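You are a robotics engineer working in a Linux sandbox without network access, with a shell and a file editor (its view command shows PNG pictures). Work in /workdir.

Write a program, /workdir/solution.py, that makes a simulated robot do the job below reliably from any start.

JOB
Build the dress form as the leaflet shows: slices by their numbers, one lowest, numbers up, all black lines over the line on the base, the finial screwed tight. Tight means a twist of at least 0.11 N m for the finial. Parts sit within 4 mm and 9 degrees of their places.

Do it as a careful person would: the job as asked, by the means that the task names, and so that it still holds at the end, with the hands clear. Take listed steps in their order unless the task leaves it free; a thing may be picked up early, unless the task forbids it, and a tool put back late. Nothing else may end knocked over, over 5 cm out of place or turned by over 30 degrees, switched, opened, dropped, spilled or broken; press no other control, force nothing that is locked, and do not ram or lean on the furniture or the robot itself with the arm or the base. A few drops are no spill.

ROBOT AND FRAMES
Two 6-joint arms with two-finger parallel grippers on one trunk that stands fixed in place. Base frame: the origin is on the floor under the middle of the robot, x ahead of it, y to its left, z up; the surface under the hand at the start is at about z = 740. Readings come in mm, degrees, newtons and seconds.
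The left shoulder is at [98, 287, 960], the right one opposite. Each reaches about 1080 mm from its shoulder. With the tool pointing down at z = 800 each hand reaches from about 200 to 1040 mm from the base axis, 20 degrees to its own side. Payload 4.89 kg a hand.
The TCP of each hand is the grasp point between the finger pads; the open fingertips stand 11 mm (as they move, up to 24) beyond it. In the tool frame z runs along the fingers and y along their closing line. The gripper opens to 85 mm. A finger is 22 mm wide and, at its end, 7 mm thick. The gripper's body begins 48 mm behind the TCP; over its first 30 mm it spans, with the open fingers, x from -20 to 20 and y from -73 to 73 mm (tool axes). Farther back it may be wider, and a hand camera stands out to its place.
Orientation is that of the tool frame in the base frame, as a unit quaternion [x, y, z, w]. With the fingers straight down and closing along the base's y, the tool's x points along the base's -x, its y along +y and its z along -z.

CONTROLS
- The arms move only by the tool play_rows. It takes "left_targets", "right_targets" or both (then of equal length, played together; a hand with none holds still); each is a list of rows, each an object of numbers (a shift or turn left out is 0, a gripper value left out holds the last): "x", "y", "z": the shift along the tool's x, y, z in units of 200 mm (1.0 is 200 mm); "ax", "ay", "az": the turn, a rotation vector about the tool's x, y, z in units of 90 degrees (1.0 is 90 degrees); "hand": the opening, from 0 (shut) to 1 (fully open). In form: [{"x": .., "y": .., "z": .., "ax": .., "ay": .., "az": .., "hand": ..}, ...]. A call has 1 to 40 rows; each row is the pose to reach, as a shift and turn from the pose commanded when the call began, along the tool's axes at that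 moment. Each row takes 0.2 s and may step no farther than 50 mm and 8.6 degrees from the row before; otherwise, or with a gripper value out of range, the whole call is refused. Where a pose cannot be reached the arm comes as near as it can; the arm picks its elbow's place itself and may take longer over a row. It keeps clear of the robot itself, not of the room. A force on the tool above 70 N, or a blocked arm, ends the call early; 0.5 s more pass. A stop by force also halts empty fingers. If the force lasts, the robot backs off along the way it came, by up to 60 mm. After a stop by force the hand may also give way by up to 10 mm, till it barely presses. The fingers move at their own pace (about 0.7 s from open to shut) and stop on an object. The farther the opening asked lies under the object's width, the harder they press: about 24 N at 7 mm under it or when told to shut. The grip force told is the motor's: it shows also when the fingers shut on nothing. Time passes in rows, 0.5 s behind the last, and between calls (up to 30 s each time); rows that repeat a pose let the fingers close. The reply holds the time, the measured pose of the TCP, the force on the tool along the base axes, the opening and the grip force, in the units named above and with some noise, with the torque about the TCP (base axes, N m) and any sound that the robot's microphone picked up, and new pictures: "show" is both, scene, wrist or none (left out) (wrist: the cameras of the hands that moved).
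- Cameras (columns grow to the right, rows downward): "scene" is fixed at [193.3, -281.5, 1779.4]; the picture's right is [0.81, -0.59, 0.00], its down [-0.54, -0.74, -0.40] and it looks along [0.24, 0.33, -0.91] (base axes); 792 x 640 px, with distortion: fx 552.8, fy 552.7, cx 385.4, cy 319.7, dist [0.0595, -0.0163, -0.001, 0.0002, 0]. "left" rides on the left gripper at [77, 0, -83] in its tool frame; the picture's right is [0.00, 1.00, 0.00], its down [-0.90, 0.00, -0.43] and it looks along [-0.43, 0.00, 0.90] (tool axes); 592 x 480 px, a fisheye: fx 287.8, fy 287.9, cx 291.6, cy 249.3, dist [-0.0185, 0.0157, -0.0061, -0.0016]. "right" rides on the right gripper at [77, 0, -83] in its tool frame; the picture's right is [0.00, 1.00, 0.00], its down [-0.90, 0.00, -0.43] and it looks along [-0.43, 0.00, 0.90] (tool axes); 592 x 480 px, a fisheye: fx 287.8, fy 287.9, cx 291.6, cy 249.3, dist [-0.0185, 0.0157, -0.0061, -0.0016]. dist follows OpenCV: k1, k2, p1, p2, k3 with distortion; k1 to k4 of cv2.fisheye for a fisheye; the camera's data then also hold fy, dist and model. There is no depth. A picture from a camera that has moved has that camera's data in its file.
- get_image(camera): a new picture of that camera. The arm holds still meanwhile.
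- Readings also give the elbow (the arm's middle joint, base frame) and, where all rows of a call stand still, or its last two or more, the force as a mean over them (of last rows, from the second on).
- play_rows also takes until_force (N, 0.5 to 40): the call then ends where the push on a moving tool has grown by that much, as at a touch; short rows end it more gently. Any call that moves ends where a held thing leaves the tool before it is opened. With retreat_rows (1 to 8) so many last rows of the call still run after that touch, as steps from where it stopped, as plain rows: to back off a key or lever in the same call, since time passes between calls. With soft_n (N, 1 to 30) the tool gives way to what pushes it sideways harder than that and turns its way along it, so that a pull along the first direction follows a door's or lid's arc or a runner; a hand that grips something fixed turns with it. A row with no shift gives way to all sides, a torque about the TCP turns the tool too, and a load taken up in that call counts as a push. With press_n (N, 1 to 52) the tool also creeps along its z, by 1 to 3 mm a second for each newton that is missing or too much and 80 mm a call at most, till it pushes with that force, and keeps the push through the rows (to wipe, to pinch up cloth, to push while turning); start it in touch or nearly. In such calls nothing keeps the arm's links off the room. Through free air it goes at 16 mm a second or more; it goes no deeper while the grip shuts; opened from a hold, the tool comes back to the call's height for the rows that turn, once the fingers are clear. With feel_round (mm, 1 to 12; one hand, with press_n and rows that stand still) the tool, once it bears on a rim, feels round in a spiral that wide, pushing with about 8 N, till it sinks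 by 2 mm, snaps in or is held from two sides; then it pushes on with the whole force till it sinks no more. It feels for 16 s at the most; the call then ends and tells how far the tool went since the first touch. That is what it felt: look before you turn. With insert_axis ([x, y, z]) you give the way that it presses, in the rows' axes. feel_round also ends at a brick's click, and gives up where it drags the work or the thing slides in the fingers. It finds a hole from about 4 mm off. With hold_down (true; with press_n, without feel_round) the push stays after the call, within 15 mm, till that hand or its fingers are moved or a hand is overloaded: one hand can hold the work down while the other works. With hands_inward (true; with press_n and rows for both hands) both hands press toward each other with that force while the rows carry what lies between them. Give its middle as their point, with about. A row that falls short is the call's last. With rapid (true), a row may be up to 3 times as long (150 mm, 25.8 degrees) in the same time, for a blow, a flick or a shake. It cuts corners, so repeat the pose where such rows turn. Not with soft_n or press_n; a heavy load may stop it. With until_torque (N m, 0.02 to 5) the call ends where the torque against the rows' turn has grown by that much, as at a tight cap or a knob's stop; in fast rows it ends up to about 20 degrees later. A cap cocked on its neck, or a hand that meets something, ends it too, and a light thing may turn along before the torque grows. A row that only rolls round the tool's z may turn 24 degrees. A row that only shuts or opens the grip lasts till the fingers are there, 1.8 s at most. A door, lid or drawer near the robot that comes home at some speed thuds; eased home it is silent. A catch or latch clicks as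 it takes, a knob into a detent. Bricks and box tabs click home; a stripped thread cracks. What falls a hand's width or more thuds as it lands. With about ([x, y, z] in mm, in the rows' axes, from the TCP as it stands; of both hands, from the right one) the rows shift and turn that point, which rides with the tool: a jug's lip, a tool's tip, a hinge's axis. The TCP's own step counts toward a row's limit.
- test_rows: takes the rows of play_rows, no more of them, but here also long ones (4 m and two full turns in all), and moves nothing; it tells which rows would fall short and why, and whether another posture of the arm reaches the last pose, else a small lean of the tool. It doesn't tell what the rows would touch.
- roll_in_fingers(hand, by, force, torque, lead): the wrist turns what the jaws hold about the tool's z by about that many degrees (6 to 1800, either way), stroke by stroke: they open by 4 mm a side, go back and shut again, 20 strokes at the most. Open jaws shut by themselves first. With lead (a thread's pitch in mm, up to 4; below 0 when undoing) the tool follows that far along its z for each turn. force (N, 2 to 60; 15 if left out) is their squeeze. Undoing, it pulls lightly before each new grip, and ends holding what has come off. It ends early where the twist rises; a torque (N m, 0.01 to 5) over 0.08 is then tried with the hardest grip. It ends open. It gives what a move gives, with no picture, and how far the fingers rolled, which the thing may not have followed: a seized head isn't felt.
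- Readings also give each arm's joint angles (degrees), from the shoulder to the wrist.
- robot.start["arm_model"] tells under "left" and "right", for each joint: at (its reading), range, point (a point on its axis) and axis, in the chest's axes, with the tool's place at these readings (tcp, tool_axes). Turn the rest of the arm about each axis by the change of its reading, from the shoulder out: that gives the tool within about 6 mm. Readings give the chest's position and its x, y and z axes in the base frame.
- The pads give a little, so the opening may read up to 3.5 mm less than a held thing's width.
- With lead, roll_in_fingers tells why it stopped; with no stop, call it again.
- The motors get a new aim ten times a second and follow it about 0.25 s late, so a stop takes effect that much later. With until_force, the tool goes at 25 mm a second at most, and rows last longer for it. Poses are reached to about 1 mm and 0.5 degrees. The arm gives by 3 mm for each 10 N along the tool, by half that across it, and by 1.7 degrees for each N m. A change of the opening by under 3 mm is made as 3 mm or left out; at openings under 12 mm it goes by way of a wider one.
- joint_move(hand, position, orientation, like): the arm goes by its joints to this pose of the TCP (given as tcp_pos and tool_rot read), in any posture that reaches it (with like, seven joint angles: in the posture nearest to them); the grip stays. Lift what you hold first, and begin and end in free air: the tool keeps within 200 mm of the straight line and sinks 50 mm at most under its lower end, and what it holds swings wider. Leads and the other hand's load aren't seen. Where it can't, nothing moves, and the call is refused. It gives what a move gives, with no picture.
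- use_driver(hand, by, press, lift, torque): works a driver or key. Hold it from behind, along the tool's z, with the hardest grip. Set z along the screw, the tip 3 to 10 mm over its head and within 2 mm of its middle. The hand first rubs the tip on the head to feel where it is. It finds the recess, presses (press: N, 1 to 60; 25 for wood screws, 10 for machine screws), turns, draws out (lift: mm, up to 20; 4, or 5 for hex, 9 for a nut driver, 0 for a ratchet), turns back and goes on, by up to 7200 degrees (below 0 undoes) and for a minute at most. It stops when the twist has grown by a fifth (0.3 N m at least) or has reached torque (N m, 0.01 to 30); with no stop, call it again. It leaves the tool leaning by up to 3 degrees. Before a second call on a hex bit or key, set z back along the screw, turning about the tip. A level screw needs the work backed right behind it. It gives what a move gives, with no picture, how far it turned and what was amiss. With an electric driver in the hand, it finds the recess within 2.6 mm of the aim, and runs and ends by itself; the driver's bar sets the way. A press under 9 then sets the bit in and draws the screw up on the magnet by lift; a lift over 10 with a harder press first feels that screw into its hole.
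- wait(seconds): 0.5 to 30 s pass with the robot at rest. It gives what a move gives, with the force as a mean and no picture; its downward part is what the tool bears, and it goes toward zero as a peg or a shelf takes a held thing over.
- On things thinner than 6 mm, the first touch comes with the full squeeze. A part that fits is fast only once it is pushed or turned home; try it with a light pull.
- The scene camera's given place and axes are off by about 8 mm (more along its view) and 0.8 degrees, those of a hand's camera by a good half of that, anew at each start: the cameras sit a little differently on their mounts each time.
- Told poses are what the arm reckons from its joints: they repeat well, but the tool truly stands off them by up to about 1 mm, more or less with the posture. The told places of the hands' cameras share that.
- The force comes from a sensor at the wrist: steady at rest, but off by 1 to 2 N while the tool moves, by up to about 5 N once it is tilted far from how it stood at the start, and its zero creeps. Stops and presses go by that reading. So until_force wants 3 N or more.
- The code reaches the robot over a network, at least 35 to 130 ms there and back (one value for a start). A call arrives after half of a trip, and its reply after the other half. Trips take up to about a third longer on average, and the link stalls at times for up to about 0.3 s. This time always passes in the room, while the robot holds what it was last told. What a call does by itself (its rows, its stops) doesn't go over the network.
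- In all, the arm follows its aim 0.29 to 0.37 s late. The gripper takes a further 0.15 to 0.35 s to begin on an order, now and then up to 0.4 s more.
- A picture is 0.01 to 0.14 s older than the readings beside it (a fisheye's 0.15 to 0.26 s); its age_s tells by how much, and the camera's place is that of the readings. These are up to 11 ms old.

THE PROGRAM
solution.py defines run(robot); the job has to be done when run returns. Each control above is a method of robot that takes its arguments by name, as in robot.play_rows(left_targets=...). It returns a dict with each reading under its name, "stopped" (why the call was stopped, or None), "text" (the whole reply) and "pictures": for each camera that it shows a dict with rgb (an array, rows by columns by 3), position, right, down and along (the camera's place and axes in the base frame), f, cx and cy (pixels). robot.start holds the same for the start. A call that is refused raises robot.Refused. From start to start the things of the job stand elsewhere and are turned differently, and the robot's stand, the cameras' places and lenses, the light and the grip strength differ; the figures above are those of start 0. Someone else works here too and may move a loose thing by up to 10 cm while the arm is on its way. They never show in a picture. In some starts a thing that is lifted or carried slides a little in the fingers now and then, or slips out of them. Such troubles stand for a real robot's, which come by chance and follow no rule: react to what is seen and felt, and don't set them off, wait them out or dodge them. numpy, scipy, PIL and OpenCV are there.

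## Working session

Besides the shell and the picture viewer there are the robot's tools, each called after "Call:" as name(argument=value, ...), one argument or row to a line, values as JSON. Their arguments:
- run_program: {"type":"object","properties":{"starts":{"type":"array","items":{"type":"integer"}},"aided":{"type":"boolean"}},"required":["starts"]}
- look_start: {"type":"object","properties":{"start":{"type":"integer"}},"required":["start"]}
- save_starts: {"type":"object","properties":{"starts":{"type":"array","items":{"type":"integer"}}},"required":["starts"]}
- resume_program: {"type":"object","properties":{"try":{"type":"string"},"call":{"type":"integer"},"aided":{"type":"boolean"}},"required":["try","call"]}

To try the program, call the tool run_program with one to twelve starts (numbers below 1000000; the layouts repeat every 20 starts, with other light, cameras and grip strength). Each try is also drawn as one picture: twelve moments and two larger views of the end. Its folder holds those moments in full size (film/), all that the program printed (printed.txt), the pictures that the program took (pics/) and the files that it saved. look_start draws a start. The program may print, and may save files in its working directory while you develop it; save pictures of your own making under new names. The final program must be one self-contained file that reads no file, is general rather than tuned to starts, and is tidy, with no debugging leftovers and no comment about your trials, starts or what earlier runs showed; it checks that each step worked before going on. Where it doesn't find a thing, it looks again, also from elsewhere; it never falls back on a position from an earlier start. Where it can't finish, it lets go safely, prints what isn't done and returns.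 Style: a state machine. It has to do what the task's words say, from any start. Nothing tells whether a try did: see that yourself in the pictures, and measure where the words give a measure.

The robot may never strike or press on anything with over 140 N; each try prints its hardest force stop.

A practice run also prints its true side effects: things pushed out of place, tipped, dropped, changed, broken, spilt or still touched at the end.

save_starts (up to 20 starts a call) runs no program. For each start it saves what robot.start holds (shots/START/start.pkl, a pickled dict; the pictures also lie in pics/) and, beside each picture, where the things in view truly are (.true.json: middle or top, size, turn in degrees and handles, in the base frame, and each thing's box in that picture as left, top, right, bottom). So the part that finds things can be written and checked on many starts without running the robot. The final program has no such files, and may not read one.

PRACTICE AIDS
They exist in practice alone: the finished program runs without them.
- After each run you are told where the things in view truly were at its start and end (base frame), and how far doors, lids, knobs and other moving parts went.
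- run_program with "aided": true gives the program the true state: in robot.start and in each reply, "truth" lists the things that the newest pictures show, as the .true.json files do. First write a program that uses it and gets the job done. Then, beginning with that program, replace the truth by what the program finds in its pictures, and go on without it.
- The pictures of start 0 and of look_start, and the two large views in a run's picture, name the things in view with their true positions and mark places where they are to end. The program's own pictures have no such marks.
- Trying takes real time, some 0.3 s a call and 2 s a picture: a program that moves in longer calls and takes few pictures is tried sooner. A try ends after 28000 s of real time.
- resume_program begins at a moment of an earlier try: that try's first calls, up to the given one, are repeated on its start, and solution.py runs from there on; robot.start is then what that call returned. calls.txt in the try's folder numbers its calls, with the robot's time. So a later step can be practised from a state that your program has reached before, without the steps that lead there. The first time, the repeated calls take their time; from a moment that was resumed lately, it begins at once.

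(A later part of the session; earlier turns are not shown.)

```bash
cd /workdir && cat src/36_finding.py src/38_room.py
```

```text
# ----------------------------------------------------------------------------- finding parts

LEVEL = (8, 8, 0.01, 0.01, 0.01, 8)  # the spread of a fit in which a thing stays level and at its height
TINTS = {"ball": "brown", "column": "brown", "plate": "brown", "finial": "brown", "dish": "brass", "cap": "brass"}


def is_slice(name):
    return name.startswith("slice")


def is_keyed(name):
    return name == "plate" or is_slice(name)


def tilt(T):
    return angle_between(T[:3, 2], UP)


def is_level(T):
    return tilt(T) < 0.1


STROKES = {  # the digits' pen strokes in tenths of a millimetre, as x y pairs
    "0": [(0, 52, -22, 40, -31, 0, -22, -40, 0, -52, 22, -40, 31, 0, 22, 40, 0, 52)],
    "1": [(-30, 31, 5, 53, 5, -51), (-30, -51, 36, -51)],
    "2": [(-29, 32, -20, 48, 0, 53, 20, 47, 29, 28, 20, 6, -15, -23, -31, -51, 33, -51)],
    "3": [(-29, 34, -18, 49, 2, 53, 22, 46, 28, 28, 18, 9, -5, 3, 20, -4, 31, -25, 22, -45, 0, -51, -21, -46, -31, -32)],
    "4": [(21, -52, 21, 53, 12, 53, -38, -20, -38, -26, 40, -26)],
    "5": [(28, 51, -25, 51, -29, 0, 0, 11, 23, 4, 33, -20, 24, -44, 0, -52, -21, -47, -31, -34)],
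    "6": [(25, 39, 15, 50, 0, 52, -21, 40, -30, 0, -22, -39, 0, -50, 22, -42, 30, -20, 22, 1, 3, 8, -26, -7)],
    "7": [(-32, 51, 32, 51, 2, 0, -12, -52)],
    "8": [(0, 3, -22, 11, -28, 30, -19, 48, 0, 53, 19, 48, 28, 30, 22, 11, -23, -6, -31, -26, -22, -46, 0, -52, 22, -46,
           31, -26, 23, -6, 0, 3)],
    "9": [(-25, -39, -15, -50, 0, -52, 21, -40, 30, 0, 22, 39, 0, 50, -22, 42, -30, 20, -22, -1, -3, -8, 26, 7)],
    ".": [(0, -43, 0, -47)],
}


@lru_cache(maxsize=None)
def label_picture(number):
    """A number as it stands on its label, in cells of half a millimetre."""
    text = f"{number}." if number in (6, 9) else str(number)
    size, places = (0.73, (-35, 35)) if number > 9 else (1.0, (-23, 47) if "." in text else (0,))
    ink = np.zeros((160, 180), np.uint8)
    for sign, place in zip(text, places):
        lines = [np.int32(np.reshape(stroke, (-1, 2)) * [size, -size] + [90 + place, 80]) for stroke in STROKES[sign]]
        cv2.polylines(ink, lines, False, 255, int(21 * size))
    return -cv2.GaussianBlur(cv2.resize(np.float32(ink), (36, 32), interpolation=cv2.INTER_AREA), (0, 0), 1.1)


def read_label(number, T, views):
    """How well the label of a slice at this pose shows the number (a correlation)."""
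    x0, x1, y0, y1 = label_box(number)
    scale = (x1 - x0) / 17.25
    xs, ys = (x0 + x1) / 2 + (np.arange(32) - 15.5) * scale / 2, (13.5 - np.arange(28)) * scale / 2
    cells = apply(T, np.stack(np.broadcast_arrays(xs[None], ys[:, None], SLICE_HEIGHT), -1))
    seen = sum(np.exp(view.plan(cells)[0].mean(2)) for view in views)
    return float(cv2.matchTemplate(label_picture(number), np.float32(seen), cv2.TM_CCOEFF_NORMED).max())


def shows_number(name, T, view):
    """Whether a slice's own number is the one that reads best on its label."""
    readings = {f"slice {number}": read_label(number, T, [view]) for number in range(1, 13)}
    note('reads', round(readings[name], 2), round(max(v for k, v in readings.items() if k != name), 2))  #DEV
    return readings[name] > max(0.5, max(readings.values()) - 0.03)


def find_slices(plan, views, room, known):
    """Likely (score, name, pose) of each slice whose label shows in the plan."""
    faces = [Shape([(SLICE_HEIGHT - 0.1, 0.1), (SLICE_HEIGHT, 0.1)], SHAPES[name].marks) for name in ("slice 1", "slice 12")]
    choices = []
    for top in [top for top in plan.labels() if room.holds(top[:3, 3]) and not covered(top[:3, 3], known)][:26]:
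        near = best_views(views, top[:3, 3], 4)
        guesses = [shifted(T, (top[:3, 3] - apply(T, SLICE_HEIGHT * UP)) * (1, 1, 0))
                   for T in room.rests(SHAPES["slice 4"], top)]
        T, quality = max((fit(face, T, near, (3.5, 2, 1, 1), (5, 5, 5, 8, 8, 8)) for face, T in product(faces, guesses)),
                         key=lambda result: result[1])
        if quality < 0.2:
            continue
        readings = {number: read_label(number, T, near[:2]) for number in range(1, 13)}
        for number in sorted(readings, key=readings.get)[-3:]:
            if readings[number] > max(0.5, max(readings.values()) - 0.12):
                placed, quality = fit(SHAPES[f"slice {number}"], T, near, (2, 1, 1))
                if quality > 0.25:
                    choices.append((read_label(number, placed, near[:2]) + quality, f"slice {number}", placed))
    return choices


def ways_to_lie(name, direction):
    """Rotations in which a part may lie, each with a handicap for being unusual."""
    over = turn([1, 0, 0], 180)
    yaws = range(0, 360, 30)
    if is_slice(name):
        return [(turn(UP, yaw) @ over, 0.05) for yaw in yaws]
    ways = [(turn(UP, direction), 0.0)]
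    if name in ("dish", "column", "plate", "cap"):
        ways.append((turn(UP, direction) @ over, 0.08))
    if name in ("ball", "column", "neck", "finial"):
        side = {"ball": 72, "finial": 77}.get(name, 90)
        ways += [(turn(heading(yaw), side), 0.03) for yaw in yaws[:6 if name == "neck" else 12]]
    return ways


def fit_anyhow(name, spot, direction, views, room):
    """The score and pose of a part near a spot, however it lies."""
    shape = SHAPES[name]
    tries = [(*fit(shape, T, views[:3], (6, 3), (8, 8, 1, 4, 4, 10)), handicap)
             for R, handicap in ways_to_lie(name, direction) for T in room.rests(shape, pose(spot - R @ shape.middle, R))]
    tries = [(*refit(name, T, views, room), handicap) for T, _, handicap in sorted(tries, key=lambda t: t[2] - t[1])[:4]]
    return max(((quality - handicap - 0.04 * max(0, abs(room.height_over(shape, T)) - 2), T)
                for T, quality, handicap in tries), key=lambda result: result[0])


def levelled(shape, T, room):
    """The pose in which a shape comes to rest when it is put upright over the same place."""
    middle, R = apply(T, shape.middle), swing(T[:3, 2], UP) @ T[:3, :3]
    return room.rests(shape, pose(middle - R @ shape.middle, R))[0]


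def refit(name, T, views, room, reaches=(3, 2, 1, 1)):
    """Fit a loose part anew from about its pose; where it can lie level and nearly does, it is taken as level."""
    shape = SHAPES[name]
    T, quality = fit(shape, T, views, reaches, (8, 8, 3, 5, 5, 8))
    level = levelled(shape, T, room)
    if tilt(T) < 12 and is_level(level):
        level, level_quality = fit(shape, level, views, (3, 2, 1, 1), LEVEL)
        if level_quality > quality * (0.6 if tilt(T) < 4 else 0.85):
            return pose(level[:3, 3], turn(UP, azimuth(level[:, 0]))), level_quality
    return T, quality


def has_gone(name, view, room):
    """Whether a picture shows a loose part's place plainly, and the part isn't there."""
    shape, T = SHAPES[name], room.loose[name]
    middle = apply(T, shape.middle)
    sight = np.linspace(middle, view.eye, 40)[2:]
    if (np.linalg.norm(view.eye - middle) > 280 or unit(view.eye - middle)[2] < 0.6
            or view.sees(view.project(apply(T, shape.wall))).mean() < 0.95 or room.clearance(sight, 12.0, [name]) < 0):
        return False
    note('  nb', name, round(fit(shape, T, [view], (3, 2, 1), (2, 2, 1, 2, 2, 2))[1], 2))  #DEV
    return fit(shape, T, [view], (3, 2, 1), (2, 2, 1, 2, 2, 2))[1] < 0.14


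def covered(point, things):
    """Whether a place of the table lies under or at the edge of one of these (shape, pose) pairs."""
    column = point + np.arange(-20, 30, 4)[:, None] * UP
    return any(shape.distance(apply(inverse(T), column)).min() < 6 for shape, T in things)


def find_parts(names, views, room, centre, half):
    """Look for the named parts in an area of the table; returns the poses of those found."""
    plan = Plan(views, (*centre[:2], room.table + 17), half)
    known, found = room.things(without=names), {}

    def take(choices):
        for _, name, T in sorted(choices, key=lambda choice: -choice[0]):
            middle = apply(T, SHAPES[name].middle)
            if name not in found and not covered(middle, known):
                known.append((SHAPES[name], T))
                if name in names:
                    found[name] = refit(name, T, best_views(views, middle, 5), room)[0]

    def tried(name, spot, direction=0):
        near = best_views(views, spot, 5)
        if near and name not in found and room.holds(spot) and not covered(spot, known):
            score, T = fit_anyhow(name, spot, direction, near, room)
            note('try', name, spot, round(score, 2), round(tilt(T)))  #DEV
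            if score > 0.25:
                yield score, name, T

    def unexplained(spots, count):
        return [spot for spot in spots if room.holds(spot) and not covered(spot, known)][:count]

    if any(map(is_slice, names)):
        take(find_slices(plan, views, room, known))
    for tint in ("brown", "brass"):
        take([choice for spot, area, direction in plan.blobs(plan.tinted(tint), 13) for name in names
              if TINTS.get(name) == tint and 0.35 < area / SHAPES[name].footprint < 1.8
              for choice in tried(name, spot, direction)])
    if "neck" in names:
        take([choice for spot in unexplained(plan.bores(), 5) for choice in tried("neck", spot)])
    if len(names) - len(found) <= 3:
        take([choice for spot in unexplained(plan.small_things(), 6) for name in names
              for direction in ((0, 45, 90, 135) if name == "plate" else (0,)) for choice in tried(name, spot, direction)])
    return found


# ----------------------------------------------------------------------------- the room

class Room:
    """What is known of the table and of the things on it."""

    def __init__(self, camera):
        self.table = 740.0
        self.camera = np.array(camera, float)  # the fixed camera, which the arms keep away from
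        self.base = self.leaflet = self.wall = None
        self.mats = []
        self.loose = {}  # poses of the parts on the table
        self.built = {}  # poses of the parts on the rod, in the base's frame

    def things(self, without=()):
        """(shape, pose) of everything that stands on the table."""
        things = [(SHAPES[name], T) for name, T in self.loose.items() if name not in without]
        if self.base is not None and "form" not in without:
            things += [(BASE, self.base), (ROD, self.base)]
            things += [(SHAPES[name], self.base @ T) for name, T in self.built.items()]
        return things

    def unbuilt(self):
        return [name for name in SHAPES if name not in self.built]

    def missing(self):
        return [name for name in self.unbuilt() if name not in self.loose]

    def next_seat(self):
        """The height on the rod at which the next part comes to rest."""
        return BASE_TOP + sum(DISH_FLOOR if name == "dish" else SHAPES[name].height for name in self.built)

    def off_mats(self, points):
        """How far points lie outside the mats, seen from above; below zero over one."""
        beyond = [(np.abs(apply(inverse(T), points)[..., :2]) - MAT_HALF[:2]).max(-1) for T in self.mats]
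        return np.min(beyond + [np.full(np.shape(points)[:-1], 999.0)], axis=0)

    def off_leaflet(self, points):
        """How far points lie from the leaflet and its prop; while it is unknown, from all behind the base."""
        if self.base is None:
            return points[..., 2] - self.table - ROD_TOP
        if self.leaflet is None:
            return np.maximum(self.base[0, 3] + 100 - points[..., 0], points[..., 2] - self.table - ROD_TOP)
        local = apply(inverse(self.leaflet), points)
        top = apply(self.leaflet, (LEAFLET_LENGTH, 0, 0))[2]
        return np.max([local[..., 2], np.abs(local[..., 1]) - LEAFLET_WIDTH / 2, points[..., 2] - top], axis=0)

    def holds(self, spot):
        """Whether a loose part could lie at this spot."""
        ahead, aside = spot[:2] - self.base[:2, 3]
        return -275 < ahead < 330 and self.wall < spot[1] and aside < 640 and self.off_leaflet(spot) > 0

    def height_over(self, shape, T, margin=0.0):
        """How high a shape hangs over the table or the mats, these grown by a margin."""
        points = apply(T, shape.wall)
        return float((points[..., 2] - self.table - MAT_HEIGHT * (self.off_mats(points) < margin)).min())

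    def rests(self, shape, T):
        """Poses over the same place in which a shape would rest: as it is turned, or leaning on a mat's edge."""
        middle = apply(T, shape.middle)
        beyond = self.off_mats(middle)
        level = shifted(T, -self.height_over(shape, T, -2 if beyond > 3 else 3) * UP)
        if not -5 < beyond < shape.radius + 3:
            return [level]
        outward = self.off_mats(middle + 2 * np.eye(3)) - self.off_mats(middle - 2 * np.eye(3))
        leaning = [pose(middle, turn(np.cross(UP, outward), a)) @ pose(-middle) @ T for a in range(3, 40, 3)]
        leaning = min((shifted(L, -self.height_over(shape, L) * UP) for L in leaning),
                      key=lambda L: apply(L, shape.middle)[2])
        perched = beyond > 3 and self.height_over(shape, level, -99) > 1
        return [leaning] if perched else [level, leaning]

    def clearance(self, points, radii=0.0, without=()):
        """The least room between these spheres and everything but the table top and the mats."""
        gaps = [(self.off_leaflet(points) - radii).min() - 4, (np.linalg.norm(points - self.camera, axis=1) - radii).min() - 70]
        if self.wall is not None:
            gaps.append((points[:, 1] - self.wall - radii).min() - 10)
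        for shape, T in self.things(without):
            near = np.linalg.norm(points - apply(T, shape.middle), axis=1) - radii < shape.radius + shape.height / 2 + 40
            if near.any():
                gaps.append((shape.distance(apply(inverse(T), points)) - radii)[near].min())
        return float(min(gaps))
```

```bash
cd /workdir && cat src/40_kinematics.py src/42_gripper.py src/44_hand.py
```

```text
# ----------------------------------------------------------------------------- arm kinematics

class Kinematics:
    """Closed-form model of one arm with its elbow up and its wrist as it stands at the start.

    The arms mirror each other, so the left one is solved as the right one in a mirrored room.
    """

    def __init__(self, side, start):
        model = start["arm_model"][side]
        points = np.array(model["point"]) + start["chest position"]
        self.mirror = np.array([1.0, -1.0 if side == "left" else 1.0, 1.0])
        self.root = points[0] * self.mirror
        across = np.array(model["axis"][1])
        self.offset = abs((points[5] - points[0]) @ across)
        self.upper = float(np.linalg.norm(np.cross(points[3] - points[0], across)))
        self.fore = float(np.linalg.norm(points[4] - points[3]))
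        self.link = abs((points[6] - points[5]) @ model["axis"][5])
        self.reach = float(np.linalg.norm(np.cross(np.array(model["tcp"]) + start["chest position"] - points[5],
                                                   model["axis"][5])))
        self.limits = np.delete(np.array(model["range"]), 2, axis=0)

    def solve(self, T):
        """Joint angles and the corners of the arm from shoulder to wrist, or None out of reach."""
        x, z = T[:3, 0] * self.mirror, T[:3, 2] * self.mirror
        wrist = T[:3, 3] * self.mirror - self.reach * z
        d = wrist - self.root
        if np.hypot(d[0], d[1]) < self.offset + 60:
            return None
        q1 = azimuth(d) - np.degrees(np.arcsin(self.offset / np.hypot(d[0], d[1])))
        out, across = heading(q1), heading(q1 + 90)
        axis = unit(np.cross(z, across))
        knuckle = wrist - self.link * axis
        end = knuckle - self.offset * across
        span = np.linalg.norm(end - self.root)
        cosine = (span ** 2 - self.upper ** 2 - self.fore ** 2) / (2 * self.upper * self.fore)
        if abs(cosine) >= 1:
            return None
        q3 = np.arccos(cosine)
        q2 = (np.arctan2((end - self.root) @ out, end[2] - self.root[2])
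              - np.arctan2(self.fore * np.sin(q3), self.upper + self.fore * cosine))
        elbow = self.root + self.upper * (np.sin(q2) * out + np.cos(q2) * UP)
        q4 = np.degrees(q2 + q3 - np.arctan2(-axis[2], axis @ out))
        q5 = angle_between(z, across)
        q6 = np.degrees(np.arctan2(np.cross(-axis, x) @ z, -axis @ x))
        joints = np.array([q1, np.degrees(q2), np.degrees(q3), q4, q5, q6])
        shoulder = self.offset * across
        corners = np.array([self.root + shoulder, elbow + shoulder, elbow, end, knuckle, wrist])
        return joints, corners * self.mirror

    def slack(self, joints):
        """Degrees left before a joint's end, a stretched elbow or a straight wrist."""
        ends = np.minimum(joints - self.limits[:, 0], self.limits[:, 1] - joints).min()
        return float(min(ends, joints[2] - 15, joints[4] - 12, 165 - joints[4]))

    def between(self, A, B, share):
        """The pose part way from A to B, rolling the way round that the last joint allows."""
        za, zb = A[:3, 2], B[:3, 2]
        bend = Rotation.from_matrix(swing(za, zb)).as_rotvec()
        T = pose(A[:3, 3] + share * (B[:3, 3] - A[:3, 3]), Rotation.from_rotvec(bend * share).as_matrix() @ A[:3, :3])
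        rest = (swing(za, zb) @ A[:3, :3]).T @ B[:3, :3]
        roll = azimuth(rest[:, 0])
        first, last, unrolled = self.solve(A), self.solve(B), self.solve(pose(B[:3, 3], swing(za, zb) @ A[:3, :3]))
        if first and last and unrolled:
            carried = first[0][5] + wrapped(unrolled[0][5] - first[0][5])
            roll += 360 * round(((last[0][5] - carried) * self.mirror[1] - roll) / 360)
        return T @ pose(rotation=turn(UP, roll * share))


# ----------------------------------------------------------------------------- the gripper (tool frame, mm)

FULL_OPENING = 85.0
PAD_HALF_WIDTH = 11.0
SQUEEZE = 5.0  # the jaws shut only this far under a part's width, as the slices are soft


def fingertip(width):
    """How far the fingertips stand beyond the TCP at this opening."""
    return np.sqrt(57.0 ** 2 - ((width - 11.8) / 2) ** 2) - 32.7


def prism(x0, x1, corners, spacing=11.0):
    """Points on the edges of a polygon in y and z that is drawn out along x."""
    corners = np.array(corners, float)
    rim = np.concatenate([np.linspace(a, b, int(np.linalg.norm(b - a) / spacing) + 1, endpoint=False)
                          for a, b in zip(corners, np.roll(corners, -1, 0))])
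    return np.array([(x, y, z) for x in np.linspace(x0, x1, int((x1 - x0) / 18) + 2) for y, z in rim])


@lru_cache(maxsize=None)
def gripper_pieces(width):
    """Convex pieces of the gripper at an opening: two fingers, two linkages, palm, rear box and camera."""
    tip, y = fingertip(width), width / 2
    finger = prism(-PAD_HALF_WIDTH, PAD_HALF_WIDTH, [(y, tip), (y + 7, tip), (y + 13, tip - 6), (y + 13, tip - 38),
                                                     (y, tip - 38)])
    linkage = prism(-18, 18, [(y, tip - 38), (y + 31, tip - 44), (68, -78), (64, -92), (8, -80)], 16)
    other = np.array([1, -1, 1])
    return (finger, finger * other, linkage, linkage * other,
            prism(-15, 15, [(-22, -48), (22, -48), (40, -80), (-40, -80)], 16),
            prism(-55, -29, [(-22, -82), (22, -82), (22, -118), (-22, -118)], 16),
            prism(58, 94, [(-17, -84), (17, -84), (17, -113), (-17, -113)], 18))


# ----------------------------------------------------------------------------- moving a hand

class Trouble(Exception):
    """A move did not go as it was meant to."""


class Hand:
    """One arm with its gripper and camera."""

    def __init__(self, robot, side):
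        self.robot, self.side = robot, side
        self.arm = Kinematics(side, robot.start)
        self.mount = np.eye(4)
        self.home = pose((340, 440, 1220) if side == "left" else (340, -320, 1220), tool_axes(180, 0))
        self.read(robot.start)
        self.aim, self.opening = self.T, FULL_OPENING
        self.part = self.hold = None  # the name of what it holds, and its pose in the tool's frame

    def read(self, reply):
        self.reply = reply
        self.T = pose(reply[f"{self.side}_tcp_pos"], Rotation.from_quat(reply[f"{self.side}_tool_rot"]).as_matrix())
        self.force = np.array(reply.get(f"{self.side}_mean force", reply[f"{self.side}_force"]))
        self.width, self.squeeze = reply[f"{self.side}_grip_width"], reply[f"{self.side}_finger_force"]

    def row(self, T):
        step = inverse(self.aim) @ T
        values = [*step[:3, 3] / 200, *Rotation.from_matrix(step[:3, :3]).as_rotvec(degrees=True) / 90]
        return dict(zip(("x", "y", "z", "ax", "ay", "az", "hand"), map(float, values + [self.opening / FULL_OPENING])))

    def call(self, poses, **options):
        """Play one call's rows; returns why it was stopped, or None."""
        self.read(self.robot.play_rows(**{f"{self.side}_targets": [self.row(T) for T in poses]}, **options))
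        stopped, run = self.reply["stopped"], unit(poses[-1][:3, 3] - self.aim[:3, 3])
        if "press_n" in options:
            self.aim = pose(self.T[:3, 3], poses[-1][:3, :3])
        elif not stopped:
            self.aim = poses[-1]
        elif "row's line" in stopped:
            self.aim = shifted(self.aim, run * ((self.T[:3, 3] - self.aim[:3, 3]) @ run))
        else:
            self.aim = self.T
        note(self.side[0], len(poses), options or '', self.aim[:3, 3], 'err', vec(self.T @ pose(rotation=self.aim[:3, :3].T)) - [*self.aim[:3, 3], 0, 0, 0], 'F', self.force, 'w', self.width, self.squeeze, 't', self.reply['clock'], stopped and stopped[:90] or '', ' '.join(l for l in self.reply['text'].split('\n') if 'short' in l or 'sound' in l or 'went' in l))  #DEV
        return stopped

    def steps(self, A, B, pace):
        """Poses from A to B, a row apart, easing in and out."""
        shares = np.linspace(0, 1, 13)
        fine = [self.arm.between(A, B, share) for share in shares]
        rows = np.cumsum([0] + [max(mm / 44, degrees / 7.6, 1e-6) / pace for mm, degrees in map(gap, fine, fine[1:])])
        for count in range(1, 400):
            speeds = np.minimum(1, 0.34 * np.minimum(np.arange(count) + 1.5, np.arange(count)[::-1] + 0.6))
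            if speeds.sum() >= rows[-1]:
                break
        return [self.arm.between(A, B, share) for share in np.interp(np.cumsum(speeds) / speeds.sum(), rows / rows[-1], shares)]

    def move(self, *goals, pace=1.0):
        """Go through free air by way of these poses."""
        poses = [T for A, B in zip((self.aim,) + goals, goals) for T in self.steps(A, B, pace)] + [goals[-1]]
        while poses:
            count = next((k for k, T in enumerate(poses[:40]) if gap(self.aim, T)[1] > 170), 40)
            stopped, poses = self.call(poses[:count]), poses[count:]
            if stopped:
                raise Trouble(stopped)
        mm, degrees = gap(self.aim, self.T)
        if mm > 4 or degrees > 2:
            self.aim = self.T
            raise Trouble("the arm fell short")
        self.aim = self.arm.between(self.aim, self.T, 0.3)

    def feel(self, goal, force, stride=5.0):
        """Go straight toward a pose, this many mm a row, until a push of this force is met; tells whether it was."""
        count = int(np.clip(np.ceil(gap(self.aim, goal)[0] / stride), 1, 39))
        stopped = self.call([self.arm.between(self.aim, goal, (k + 1) / count) for k in range(count)], until_force=force)
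        if stopped and "row's line" not in stopped:
            raise Trouble(stopped)
        return bool(stopped)

    def set_opening(self, opening):
        self.opening = float(np.clip(opening, 0, FULL_OPENING))
        self.call([self.aim])

    def feel_for_hole(self):
        """Press down lightly and feel round until the held part sinks over the rod."""
        stopped = self.call([self.aim], press_n=5, feel_round=3, insert_axis=(-self.aim[2, :3]).tolist())
        if stopped and "left the tool" in stopped:
            raise Trouble(stopped)

    def shut(self, width, soft):
        """Shut the fingers on a part of this width, a soft one in two steps; tells whether they hold it steadily."""
        if soft:
            self.set_opening(width + 1.5)
        self.set_opening(width - SQUEEZE)
        for _ in range(5):
            before = self.width
            if not self.call([self.aim] * 2) and abs(self.width - before) < 0.5:
                return self.squeeze > 1 and width - 8 < self.width < width + 4
        return False

    def let_go(self, opening):
        self.part = None
        self.set_opening(opening)

    def look(self):
        """A picture from this hand, with its own fingers marked."""
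        view = View(self.robot.get_image(camera=self.side)["pictures"][self.side])
        view.T = view.told @ self.mount
        for piece in gripper_pieces(round(self.width))[:5]:
            view.hide(apply(self.T, piece))
        view.hidden = cv2.dilate(view.hidden, np.ones((7, 7)))
        return view


def viewpoint(target, toward, lean, distance):
    """The tool pose from which a hand's camera has a target well in view."""
    R = tool_axes(toward, lean)
    return pose(target - R @ (np.array([77, 0, -83]) + distance * np.array([-0.34, 0, 0.94])), R)
```

```bash
cd /workdir && cat src/46_planning.py
```

```text
# ----------------------------------------------------------------------------- planning

THREADING_LEAN = 55.0  # at this lean of the tool the rod passes between the fingers and clears the camera
HOVER = 45.0
GRIPS = {  # height of the grip on each part, and how far the pads reach below it
    "ball": (14, 10), "dish": (8, 6), "column": (22, 10), "plate": (5, 3.5), "neck": (7, 5.5), "cap": (4, 2.5),
    "finial": (18.5, 10), **{f"slice {number}": (6, 4.5) for number in range(1, 13)}}
PAD = level_grid((0, -19, 0), (PAD_HALF_WIDTH, 19), 0.5).reshape(-1, 3)[:, [0, 2, 1]]

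# hold: the part's pose in the tool's frame; rest: how the part is turned when set down, or None if it is to be threaded
Grasp = namedtuple("Grasp", "hand hold opening rest")


@lru_cache(maxsize=None)
def grip_span(name):
    """A part's width between the pads, and the point in the middle between them."""
    height, reach = GRIPS[name]
    z, _, half, shift, _ = SHAPES[name].rings.T
    levels = np.linspace(height - reach, min(height + 15, z[-1]), 30)
    low, high = np.interp(levels, z, shift - half).min(), np.interp(levels, z, shift + half).max()
    return high - low, np.array([0, (low + high) / 2, height])


def hold_for(name, R, down, reach):
    """A part's pose in a tool that is turned by R against it, with the pads reaching this far down past the grip."""
    width, point = grip_span(name)
    depths = PAD @ unit((down @ R) * (1, 0, 1))
    spot = PAD[np.abs(depths - depths.max() + reach) < 0.4].mean(0) + fingertip(width) * UP
    return inverse(pose(point - R @ spot, R))


def threading_hold(name, direction):
    """The hold for putting a part on the rod: from the side, but the finial from above."""
    return hold_for(name, tool_axes(direction, 0 if name == "finial" else THREADING_LEAN), -UP, GRIPS[name][1])


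def turns_of(name):
    """The directions, in a part's frame, from which it can be taken."""
    return (0, 180) if is_keyed(name) else range(0, 360, 20)


class Planner:
    """Chooses grasps, places and routes that keep an arm clear of the room and of the other, parked arm."""

    def __init__(self, room, hands):
        self.room, self.hands = room, hands
        corners = [np.vstack([hand.arm.solve(hand.home)[1], hand.home[:3, 3]]) for hand in hands]
        self.parked = [np.linspace(line[:-1], line[1:], 5).reshape(-1, 3) for line in corners]

    @staticmethod
    def links(hand, T):
        """The joint angles at a pose, and centres and radii of spheres round the arm; None out of reach."""
        solution = hand.arm.solve(T)
        if solution is None or hand.arm.slack(solution[0]) < 4:
            return None
        joints, (shoulder, upper, elbow, end, knuckle, wrist) = solution
        runs = [(shoulder, upper, 7, 62), (elbow, end, 7, 52), (end, knuckle, 3, 60), (wrist, wrist, 1, 58),
                (wrist, apply(T, -115 * UP), 4, 42)]
        return (joints, np.concatenate([np.linspace(a, b, count) for a, b, count, _ in runs]),
                np.concatenate([np.full(count, radius) for *_, count, radius in runs]))

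    def clearance(self, hand, T, opening, without=(), hold=None):
        """The least room round an arm at a pose; below zero where it collides or cannot be.

        The things named in without don't count; with a hold, the first of them is carried in the hand.
        """
        links, room = self.links(hand, T), self.room
        if links is None:
            return -99.0
        _, centres, radii = links
        gripper = apply(T, np.concatenate(gripper_pieces(round(opening))))
        if (gripper[:, 2] - MAT_HEIGHT * (room.off_mats(gripper) < 2)).min() < room.table + 0.9:
            return -1.0
        carried = [] if hold is None else [apply(T @ hold, SHAPES[without[0]].wall[:, ::4]).reshape(-1, 3)]
        points = np.concatenate([centres, gripper] + carried)
        radii = np.concatenate([radii, np.zeros(len(points) - len(radii))])
        others = self.parked[self.hands[0] is hand]
        outer, outer_radii = points[14::4], radii[14::4]
        own = np.concatenate([centres[:10], np.linspace(centres[0] - 250 * UP, centres[0], 4)])
        return min(room.clearance(points, radii, without),
                   (centres[:, 2] - radii[:len(centres)]).min() - room.table - MAT_HEIGHT,
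                   (np.maximum(points[:, 0] - 175, points[:, 2] - 790) - radii)[7:].min(),
                   (cdist(points[:len(centres)], others).min(1) - radii[:len(centres)]).min() - 90,
                   (cdist(outer, others).min(1) - outer_radii).min() - 90,
                   (cdist(outer[1:], own).min(1) - outer_radii[1:]).min() - 70)

    def leg_is_clear(self, hand, A, B, *outfit):
        ends = [self.clearance(hand, T, *outfit) for T in (A, B)]
        mm, degrees = gap(A, B)
        count = int(max(mm / 14, degrees / 4)) + 2
        before, most = hand.arm.solve(A), 5 if degrees < 1 and abs(A[2, 3] - B[2, 3]) > 0.95 * mm else 14
        for share in np.arange(1, count + 1) / count:
            T = hand.arm.between(A, B, share)
            needed = min(most, ends[0] + 0.1 * share * mm, max(ends[1], 2) + 0.1 * (1 - share) * mm) - 1.5
            if self.clearance(hand, T, *outfit) < needed:
                return False
            now = hand.arm.solve(T)
            if now is None or (before is not None and np.abs(now[0] - before[0]).max() > 30):
                return False
            before = now
        return True

    def route(self, hand, start, goal, opening, without=(), hold=None):
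        """Poses by way of which a hand gets to a goal, or None."""
        if self.clearance(hand, goal, opening, without, hold) < 1:
            return None

        def raised(T, height):
            return shifted(T, max(0, self.room.table + height - T[2, 3]) * UP)

        ways = [[]] + [[raised(T, height) for T in ends] for height in (130, 220, 350)
                       for ends in ((goal,), (start,), (start, goal))]
        for x, y, lift in product((500, 650), (200, 0, 350), (350, 0)):
            middle = pose((x, y * hand.arm.mirror[1] * -1, self.room.table + 380), tool_axes(180, 0))
            ways.append([raised(start, lift), middle, raised(goal, lift)])
        back = start @ pose(-70 * UP)
        ways += [[back], [back, raised(back, 350)], [back, raised(back, 350), raised(goal, 350)]]
        for way in ways:
            poses = [start] + [T for T in way if min(max(gap(T, start)), max(gap(T, goal))) > 1] + [goal]
            if all(self.leg_is_clear(hand, A, B, opening, without, hold) for A, B in zip(poses, poses[1:])):
                return poses[1:]
        return None

    def pick_room(self, hand, name, T, hold):
        """The room for taking a part that lies at T, and the opening to come with."""
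        tool, width, best = T @ inverse(hold), grip_span(name)[0], (-99.0, FULL_OPENING)
        closed = self.clearance(hand, tool, width, [name])
        for spare in (22, 11) if closed > 0 else ():
            opening = min(width + spare, FULL_OPENING)
            room = min([closed] + [self.clearance(hand, shifted(tool, lift * UP), opening, [name]) for lift in (0, 20, HOVER)])
            best = max(best, (min(room, spare), opening))
        return best

    def threading_room(self, hand, name, hold, seat):
        """The room for taking a held part down the rod, looking at the rod first and leaving afterwards."""
        width = grip_span(name)[0]
        tools = [self.room.base @ pose(z * UP) @ seat @ inverse(hold) for z in np.linspace(self.room.next_seat(), ROD_TOP + 12, 4)]
        tools += [tools[0] @ pose(-70 * UP), behind(name, tools[-1])]
        joints = [hand.arm.solve(T) for T in tools]
        if any(solution is None for solution in joints) or np.ptp([solution[0][5] for solution in joints]) > 90:
            return -99.0
        slack = min(hand.arm.slack(solution[0]) for solution in joints)
        return min([2 * slack] + [self.clearance(hand, T, min(width + 14, FULL_OPENING), ["form", name]) for T in tools])

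    def rated_seats(self, hand, name, hold):
        """(room, turn on the rod) of the ways to thread a part so held, roomiest first."""
        yaws = (0,) if is_slice(name) else (0, 180) if is_keyed(name) else range(0, 360, 20)
        seats = [pose(rotation=turn(UP, yaw)) for yaw in yaws]
        rated = [(self.threading_room(hand, name, hold, seat), seat) for seat in seats]
        return sorted((entry for entry in rated if entry[0] > 6), key=lambda entry: -entry[0])

    def seats(self, hand, name, hold):
        """Turns on the rod for a held part: roomy ones that need little turning of the hand first."""
        def cost(entry):
            return gap(hand.aim, self.room.base @ entry[1] @ inverse(hold))[1] / 12 - min(entry[0], 45)
        return [seat for _, seat in sorted(self.rated_seats(hand, name, hold), key=cost)]

    def direct_grasps(self, name, T, needed=4):
        """Grasps on a part that lies level at T with which it can be threaded, best first."""
        grasps = []
        for hand, direction in product(self.hands, turns_of(name)):
            hold = threading_hold(name, direction)
            pick, opening = self.pick_room(hand, name, T, hold)
            if pick > needed:
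                rated = self.rated_seats(hand, name, hold) if is_keyed(name) else [(30, None)]
                if rated:
                    score = min(pick, 16) + min(rated[0][0], 30) / 3 - self.effort(hand, T @ inverse(hold))
                    grasps.append((score, Grasp(hand, hold, opening, None)))
        return [grasp for _, grasp in sorted(grasps, key=lambda entry: -entry[0])]

    @staticmethod
    def effort(hand, T):
        """A small cost for reaching across to the other side and for coming near a joint's end."""
        return max(0, T[1, 3] * hand.arm.mirror[1]) / 30 + max(0, 25 - hand.arm.slack(hand.arm.solve(T)[0])) / 5

    def righting_grasps(self, name, T):
        """Grasps on a part, however it lies, for setting it down elsewhere, upright if that can be; best first."""
        grasps, down = [], -T[2, :3]
        for hand, direction, lean in product(self.hands, turns_of(name), (0, 15, -15, 30, -30, 45, 60)):
            jaws = heading(direction - 90)
            if abs(jaws @ down) > 0.45:
                continue
            z = turn(jaws, lean) @ unit(down - jaws * (jaws @ down))
            R = np.column_stack([np.cross(jaws, z), jaws, z])
            left = leftover_tilt(R)
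            rest = turn(jaws, -left)
            if abs(left) > (20 if tilt(T) < 130 else 95 if name == "column" else 75):
                left, rest = 120, T[:3, :3]
            for reach in np.arange(GRIPS[name][1] if tilt(T) < 60 else min(9, SHAPES[name].height / 2 - 1.5), 0, -2)[:4]:
                hold = hold_for(name, R, down, reach)
                pick, opening = self.pick_room(hand, name, T, hold)
                gripper = apply(inverse(hold), np.concatenate(gripper_pieces(round(grip_span(name)[0]))))
                if pick > 2 and (gripper @ rest[2]).min() > (SHAPES[name].wall @ rest[2]).min() + 0.5:
                    cost = abs(left) / 2 + abs(lean) / 15 + 12 * abs(jaws @ down) + self.effort(hand, T @ inverse(hold))
                    grasps.append((min(pick, 16) + 2 * min(reach, 6) - cost, Grasp(hand, hold, opening, rest)))
                    break
        return [grasp for _, grasp in sorted(grasps, key=lambda entry: -entry[0])]

    def free_spots(self, name):
        """Level places with room for a part, those in front of the base first."""
        room, radius = self.room, SHAPES[name].radius
        spots = level_grid(room.base[:3, 3] + (-60, 0, 0), (150, 400), 25.0).reshape(-1, 3).astype(float)
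        spots = spots[np.abs(room.off_mats(spots)) > radius + 18]
        spots[:, 2] += MAT_HEIGHT * (room.off_mats(spots) < 0)
        spots = sorted(spots, key=lambda spot: np.linalg.norm(spot - room.base[:3, 3] + (140, 0, 0)))
        return (spot for spot in spots if room.clearance(spot[None] + 6 * UP, np.array([radius]), [name]) > 25)

    def places(self, hand, name, hold, rest, onward):
        """Poses at which a held part can be set down; with onward, only those that suit its next step."""
        shape, opening = SHAPES[name], min(grip_span(name)[0] + 16, FULL_OPENING)
        for needed, spot in ((needed, spot) for needed in (14, 5) for spot in islice(self.free_spots(name), 40)):
            options = []
            for yaw in range(0, 360, 30):
                T = pose(spot, turn(UP, yaw) @ rest)
                T = shifted(T, -self.room.height_over(shape, T) * UP)
                tool = T @ inverse(hold)
                if min(self.clearance(hand, shifted(tool, lift * UP), opening, [name]) for lift in (1, HOVER)) > needed:
                    options.append((self.effort(hand, tool) + gap(hand.aim, tool)[1] / 60, yaw, T))
            for _, _, T in sorted(options, key=lambda option: option[:2]):
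                if not onward or self.leads_on(name, T, needed):
                    yield T

    def leads_on(self, name, T, needed):
        """Whether a part set down at T can be threaded from there or, if it lies on its side, be raised further."""
        if tilt(T) > 45:
            return any(grasp.rest[2, 2] > T[2, 2] + 0.2 for grasp in self.righting_grasps(name, T)[:3])
        level = levelled(SHAPES[name], T, self.room)
        return self.workable(name, level, self.direct_grasps(name, level, needed)[:3]) is not None

    def first_in_reach(self, hand, name, hold, start, goals):
        return next((goal for goal in islice(goals, 5)
                     if self.route(hand, start, goal[1], grip_span(name)[0], [name], hold)), None)

    def place_for(self, hand, name, hold, rest, start, onward=True):
        """Where a part so held can be set down, and the tool's pose over that place; or None."""
        goals = ((T, shifted(T @ inverse(hold), HOVER * UP)) for T in self.places(hand, name, hold, rest, onward))
        return self.first_in_reach(hand, name, hold, start, goals)

    def seat_for(self, hand, name, hold, start):
        """How a part so held can be turned on the rod, and the tool's pose for looking at the rod first; or None."""
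        top = self.room.base @ pose((ROD_TOP + 10) * UP)
        goals = ((seat, behind(name, top @ seat @ inverse(hold))) for seat in self.seats(hand, name, hold))
        return self.first_in_reach(hand, name, hold, start, goals)

    def workable(self, name, T, grasps):
        """The first of these grasps for which there are routes to the part and onward with it, or None."""
        for grasp in grasps:
            hand, hold, opening, rest = grasp
            over = shifted(T @ inverse(hold), HOVER * UP)
            if self.route(hand, hand.home, over, opening, [name]) and (
                    self.seat_for(hand, name, hold, over) if rest is None else self.place_for(hand, name, hold, rest, over)):
                return grasp
        return None

    def best_grasp(self, name, T):
        """For threading if the part lies well, else for setting it down where it does; None if it can't be taken."""
        direct = self.workable(name, T, self.direct_grasps(name, T)[:6]) if is_level(T) else None
        return direct or self.workable(name, T, self.righting_grasps(name, T)[:12])


def leftover_tilt(R):
    """How far a part still leans, about the jaws, when a tool turned by R against it leans as far as the table allows."""
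    lean = np.degrees(np.arctan2(R[2, 0], -R[2, 2]))
    if -56 <= lean <= 62:
        return float(min(lean + 36, 0))
    return float(min(wrapped(lean - 62), wrapped(lean + 48), key=abs))


def behind(name, T):
    """The pose from which a tool that is to be at T sees the rod past the part it holds."""
    return shifted(T, -(SHAPES[name].radius + 40) * unit(T[:3, 0] * (1, 1, 0)))
```

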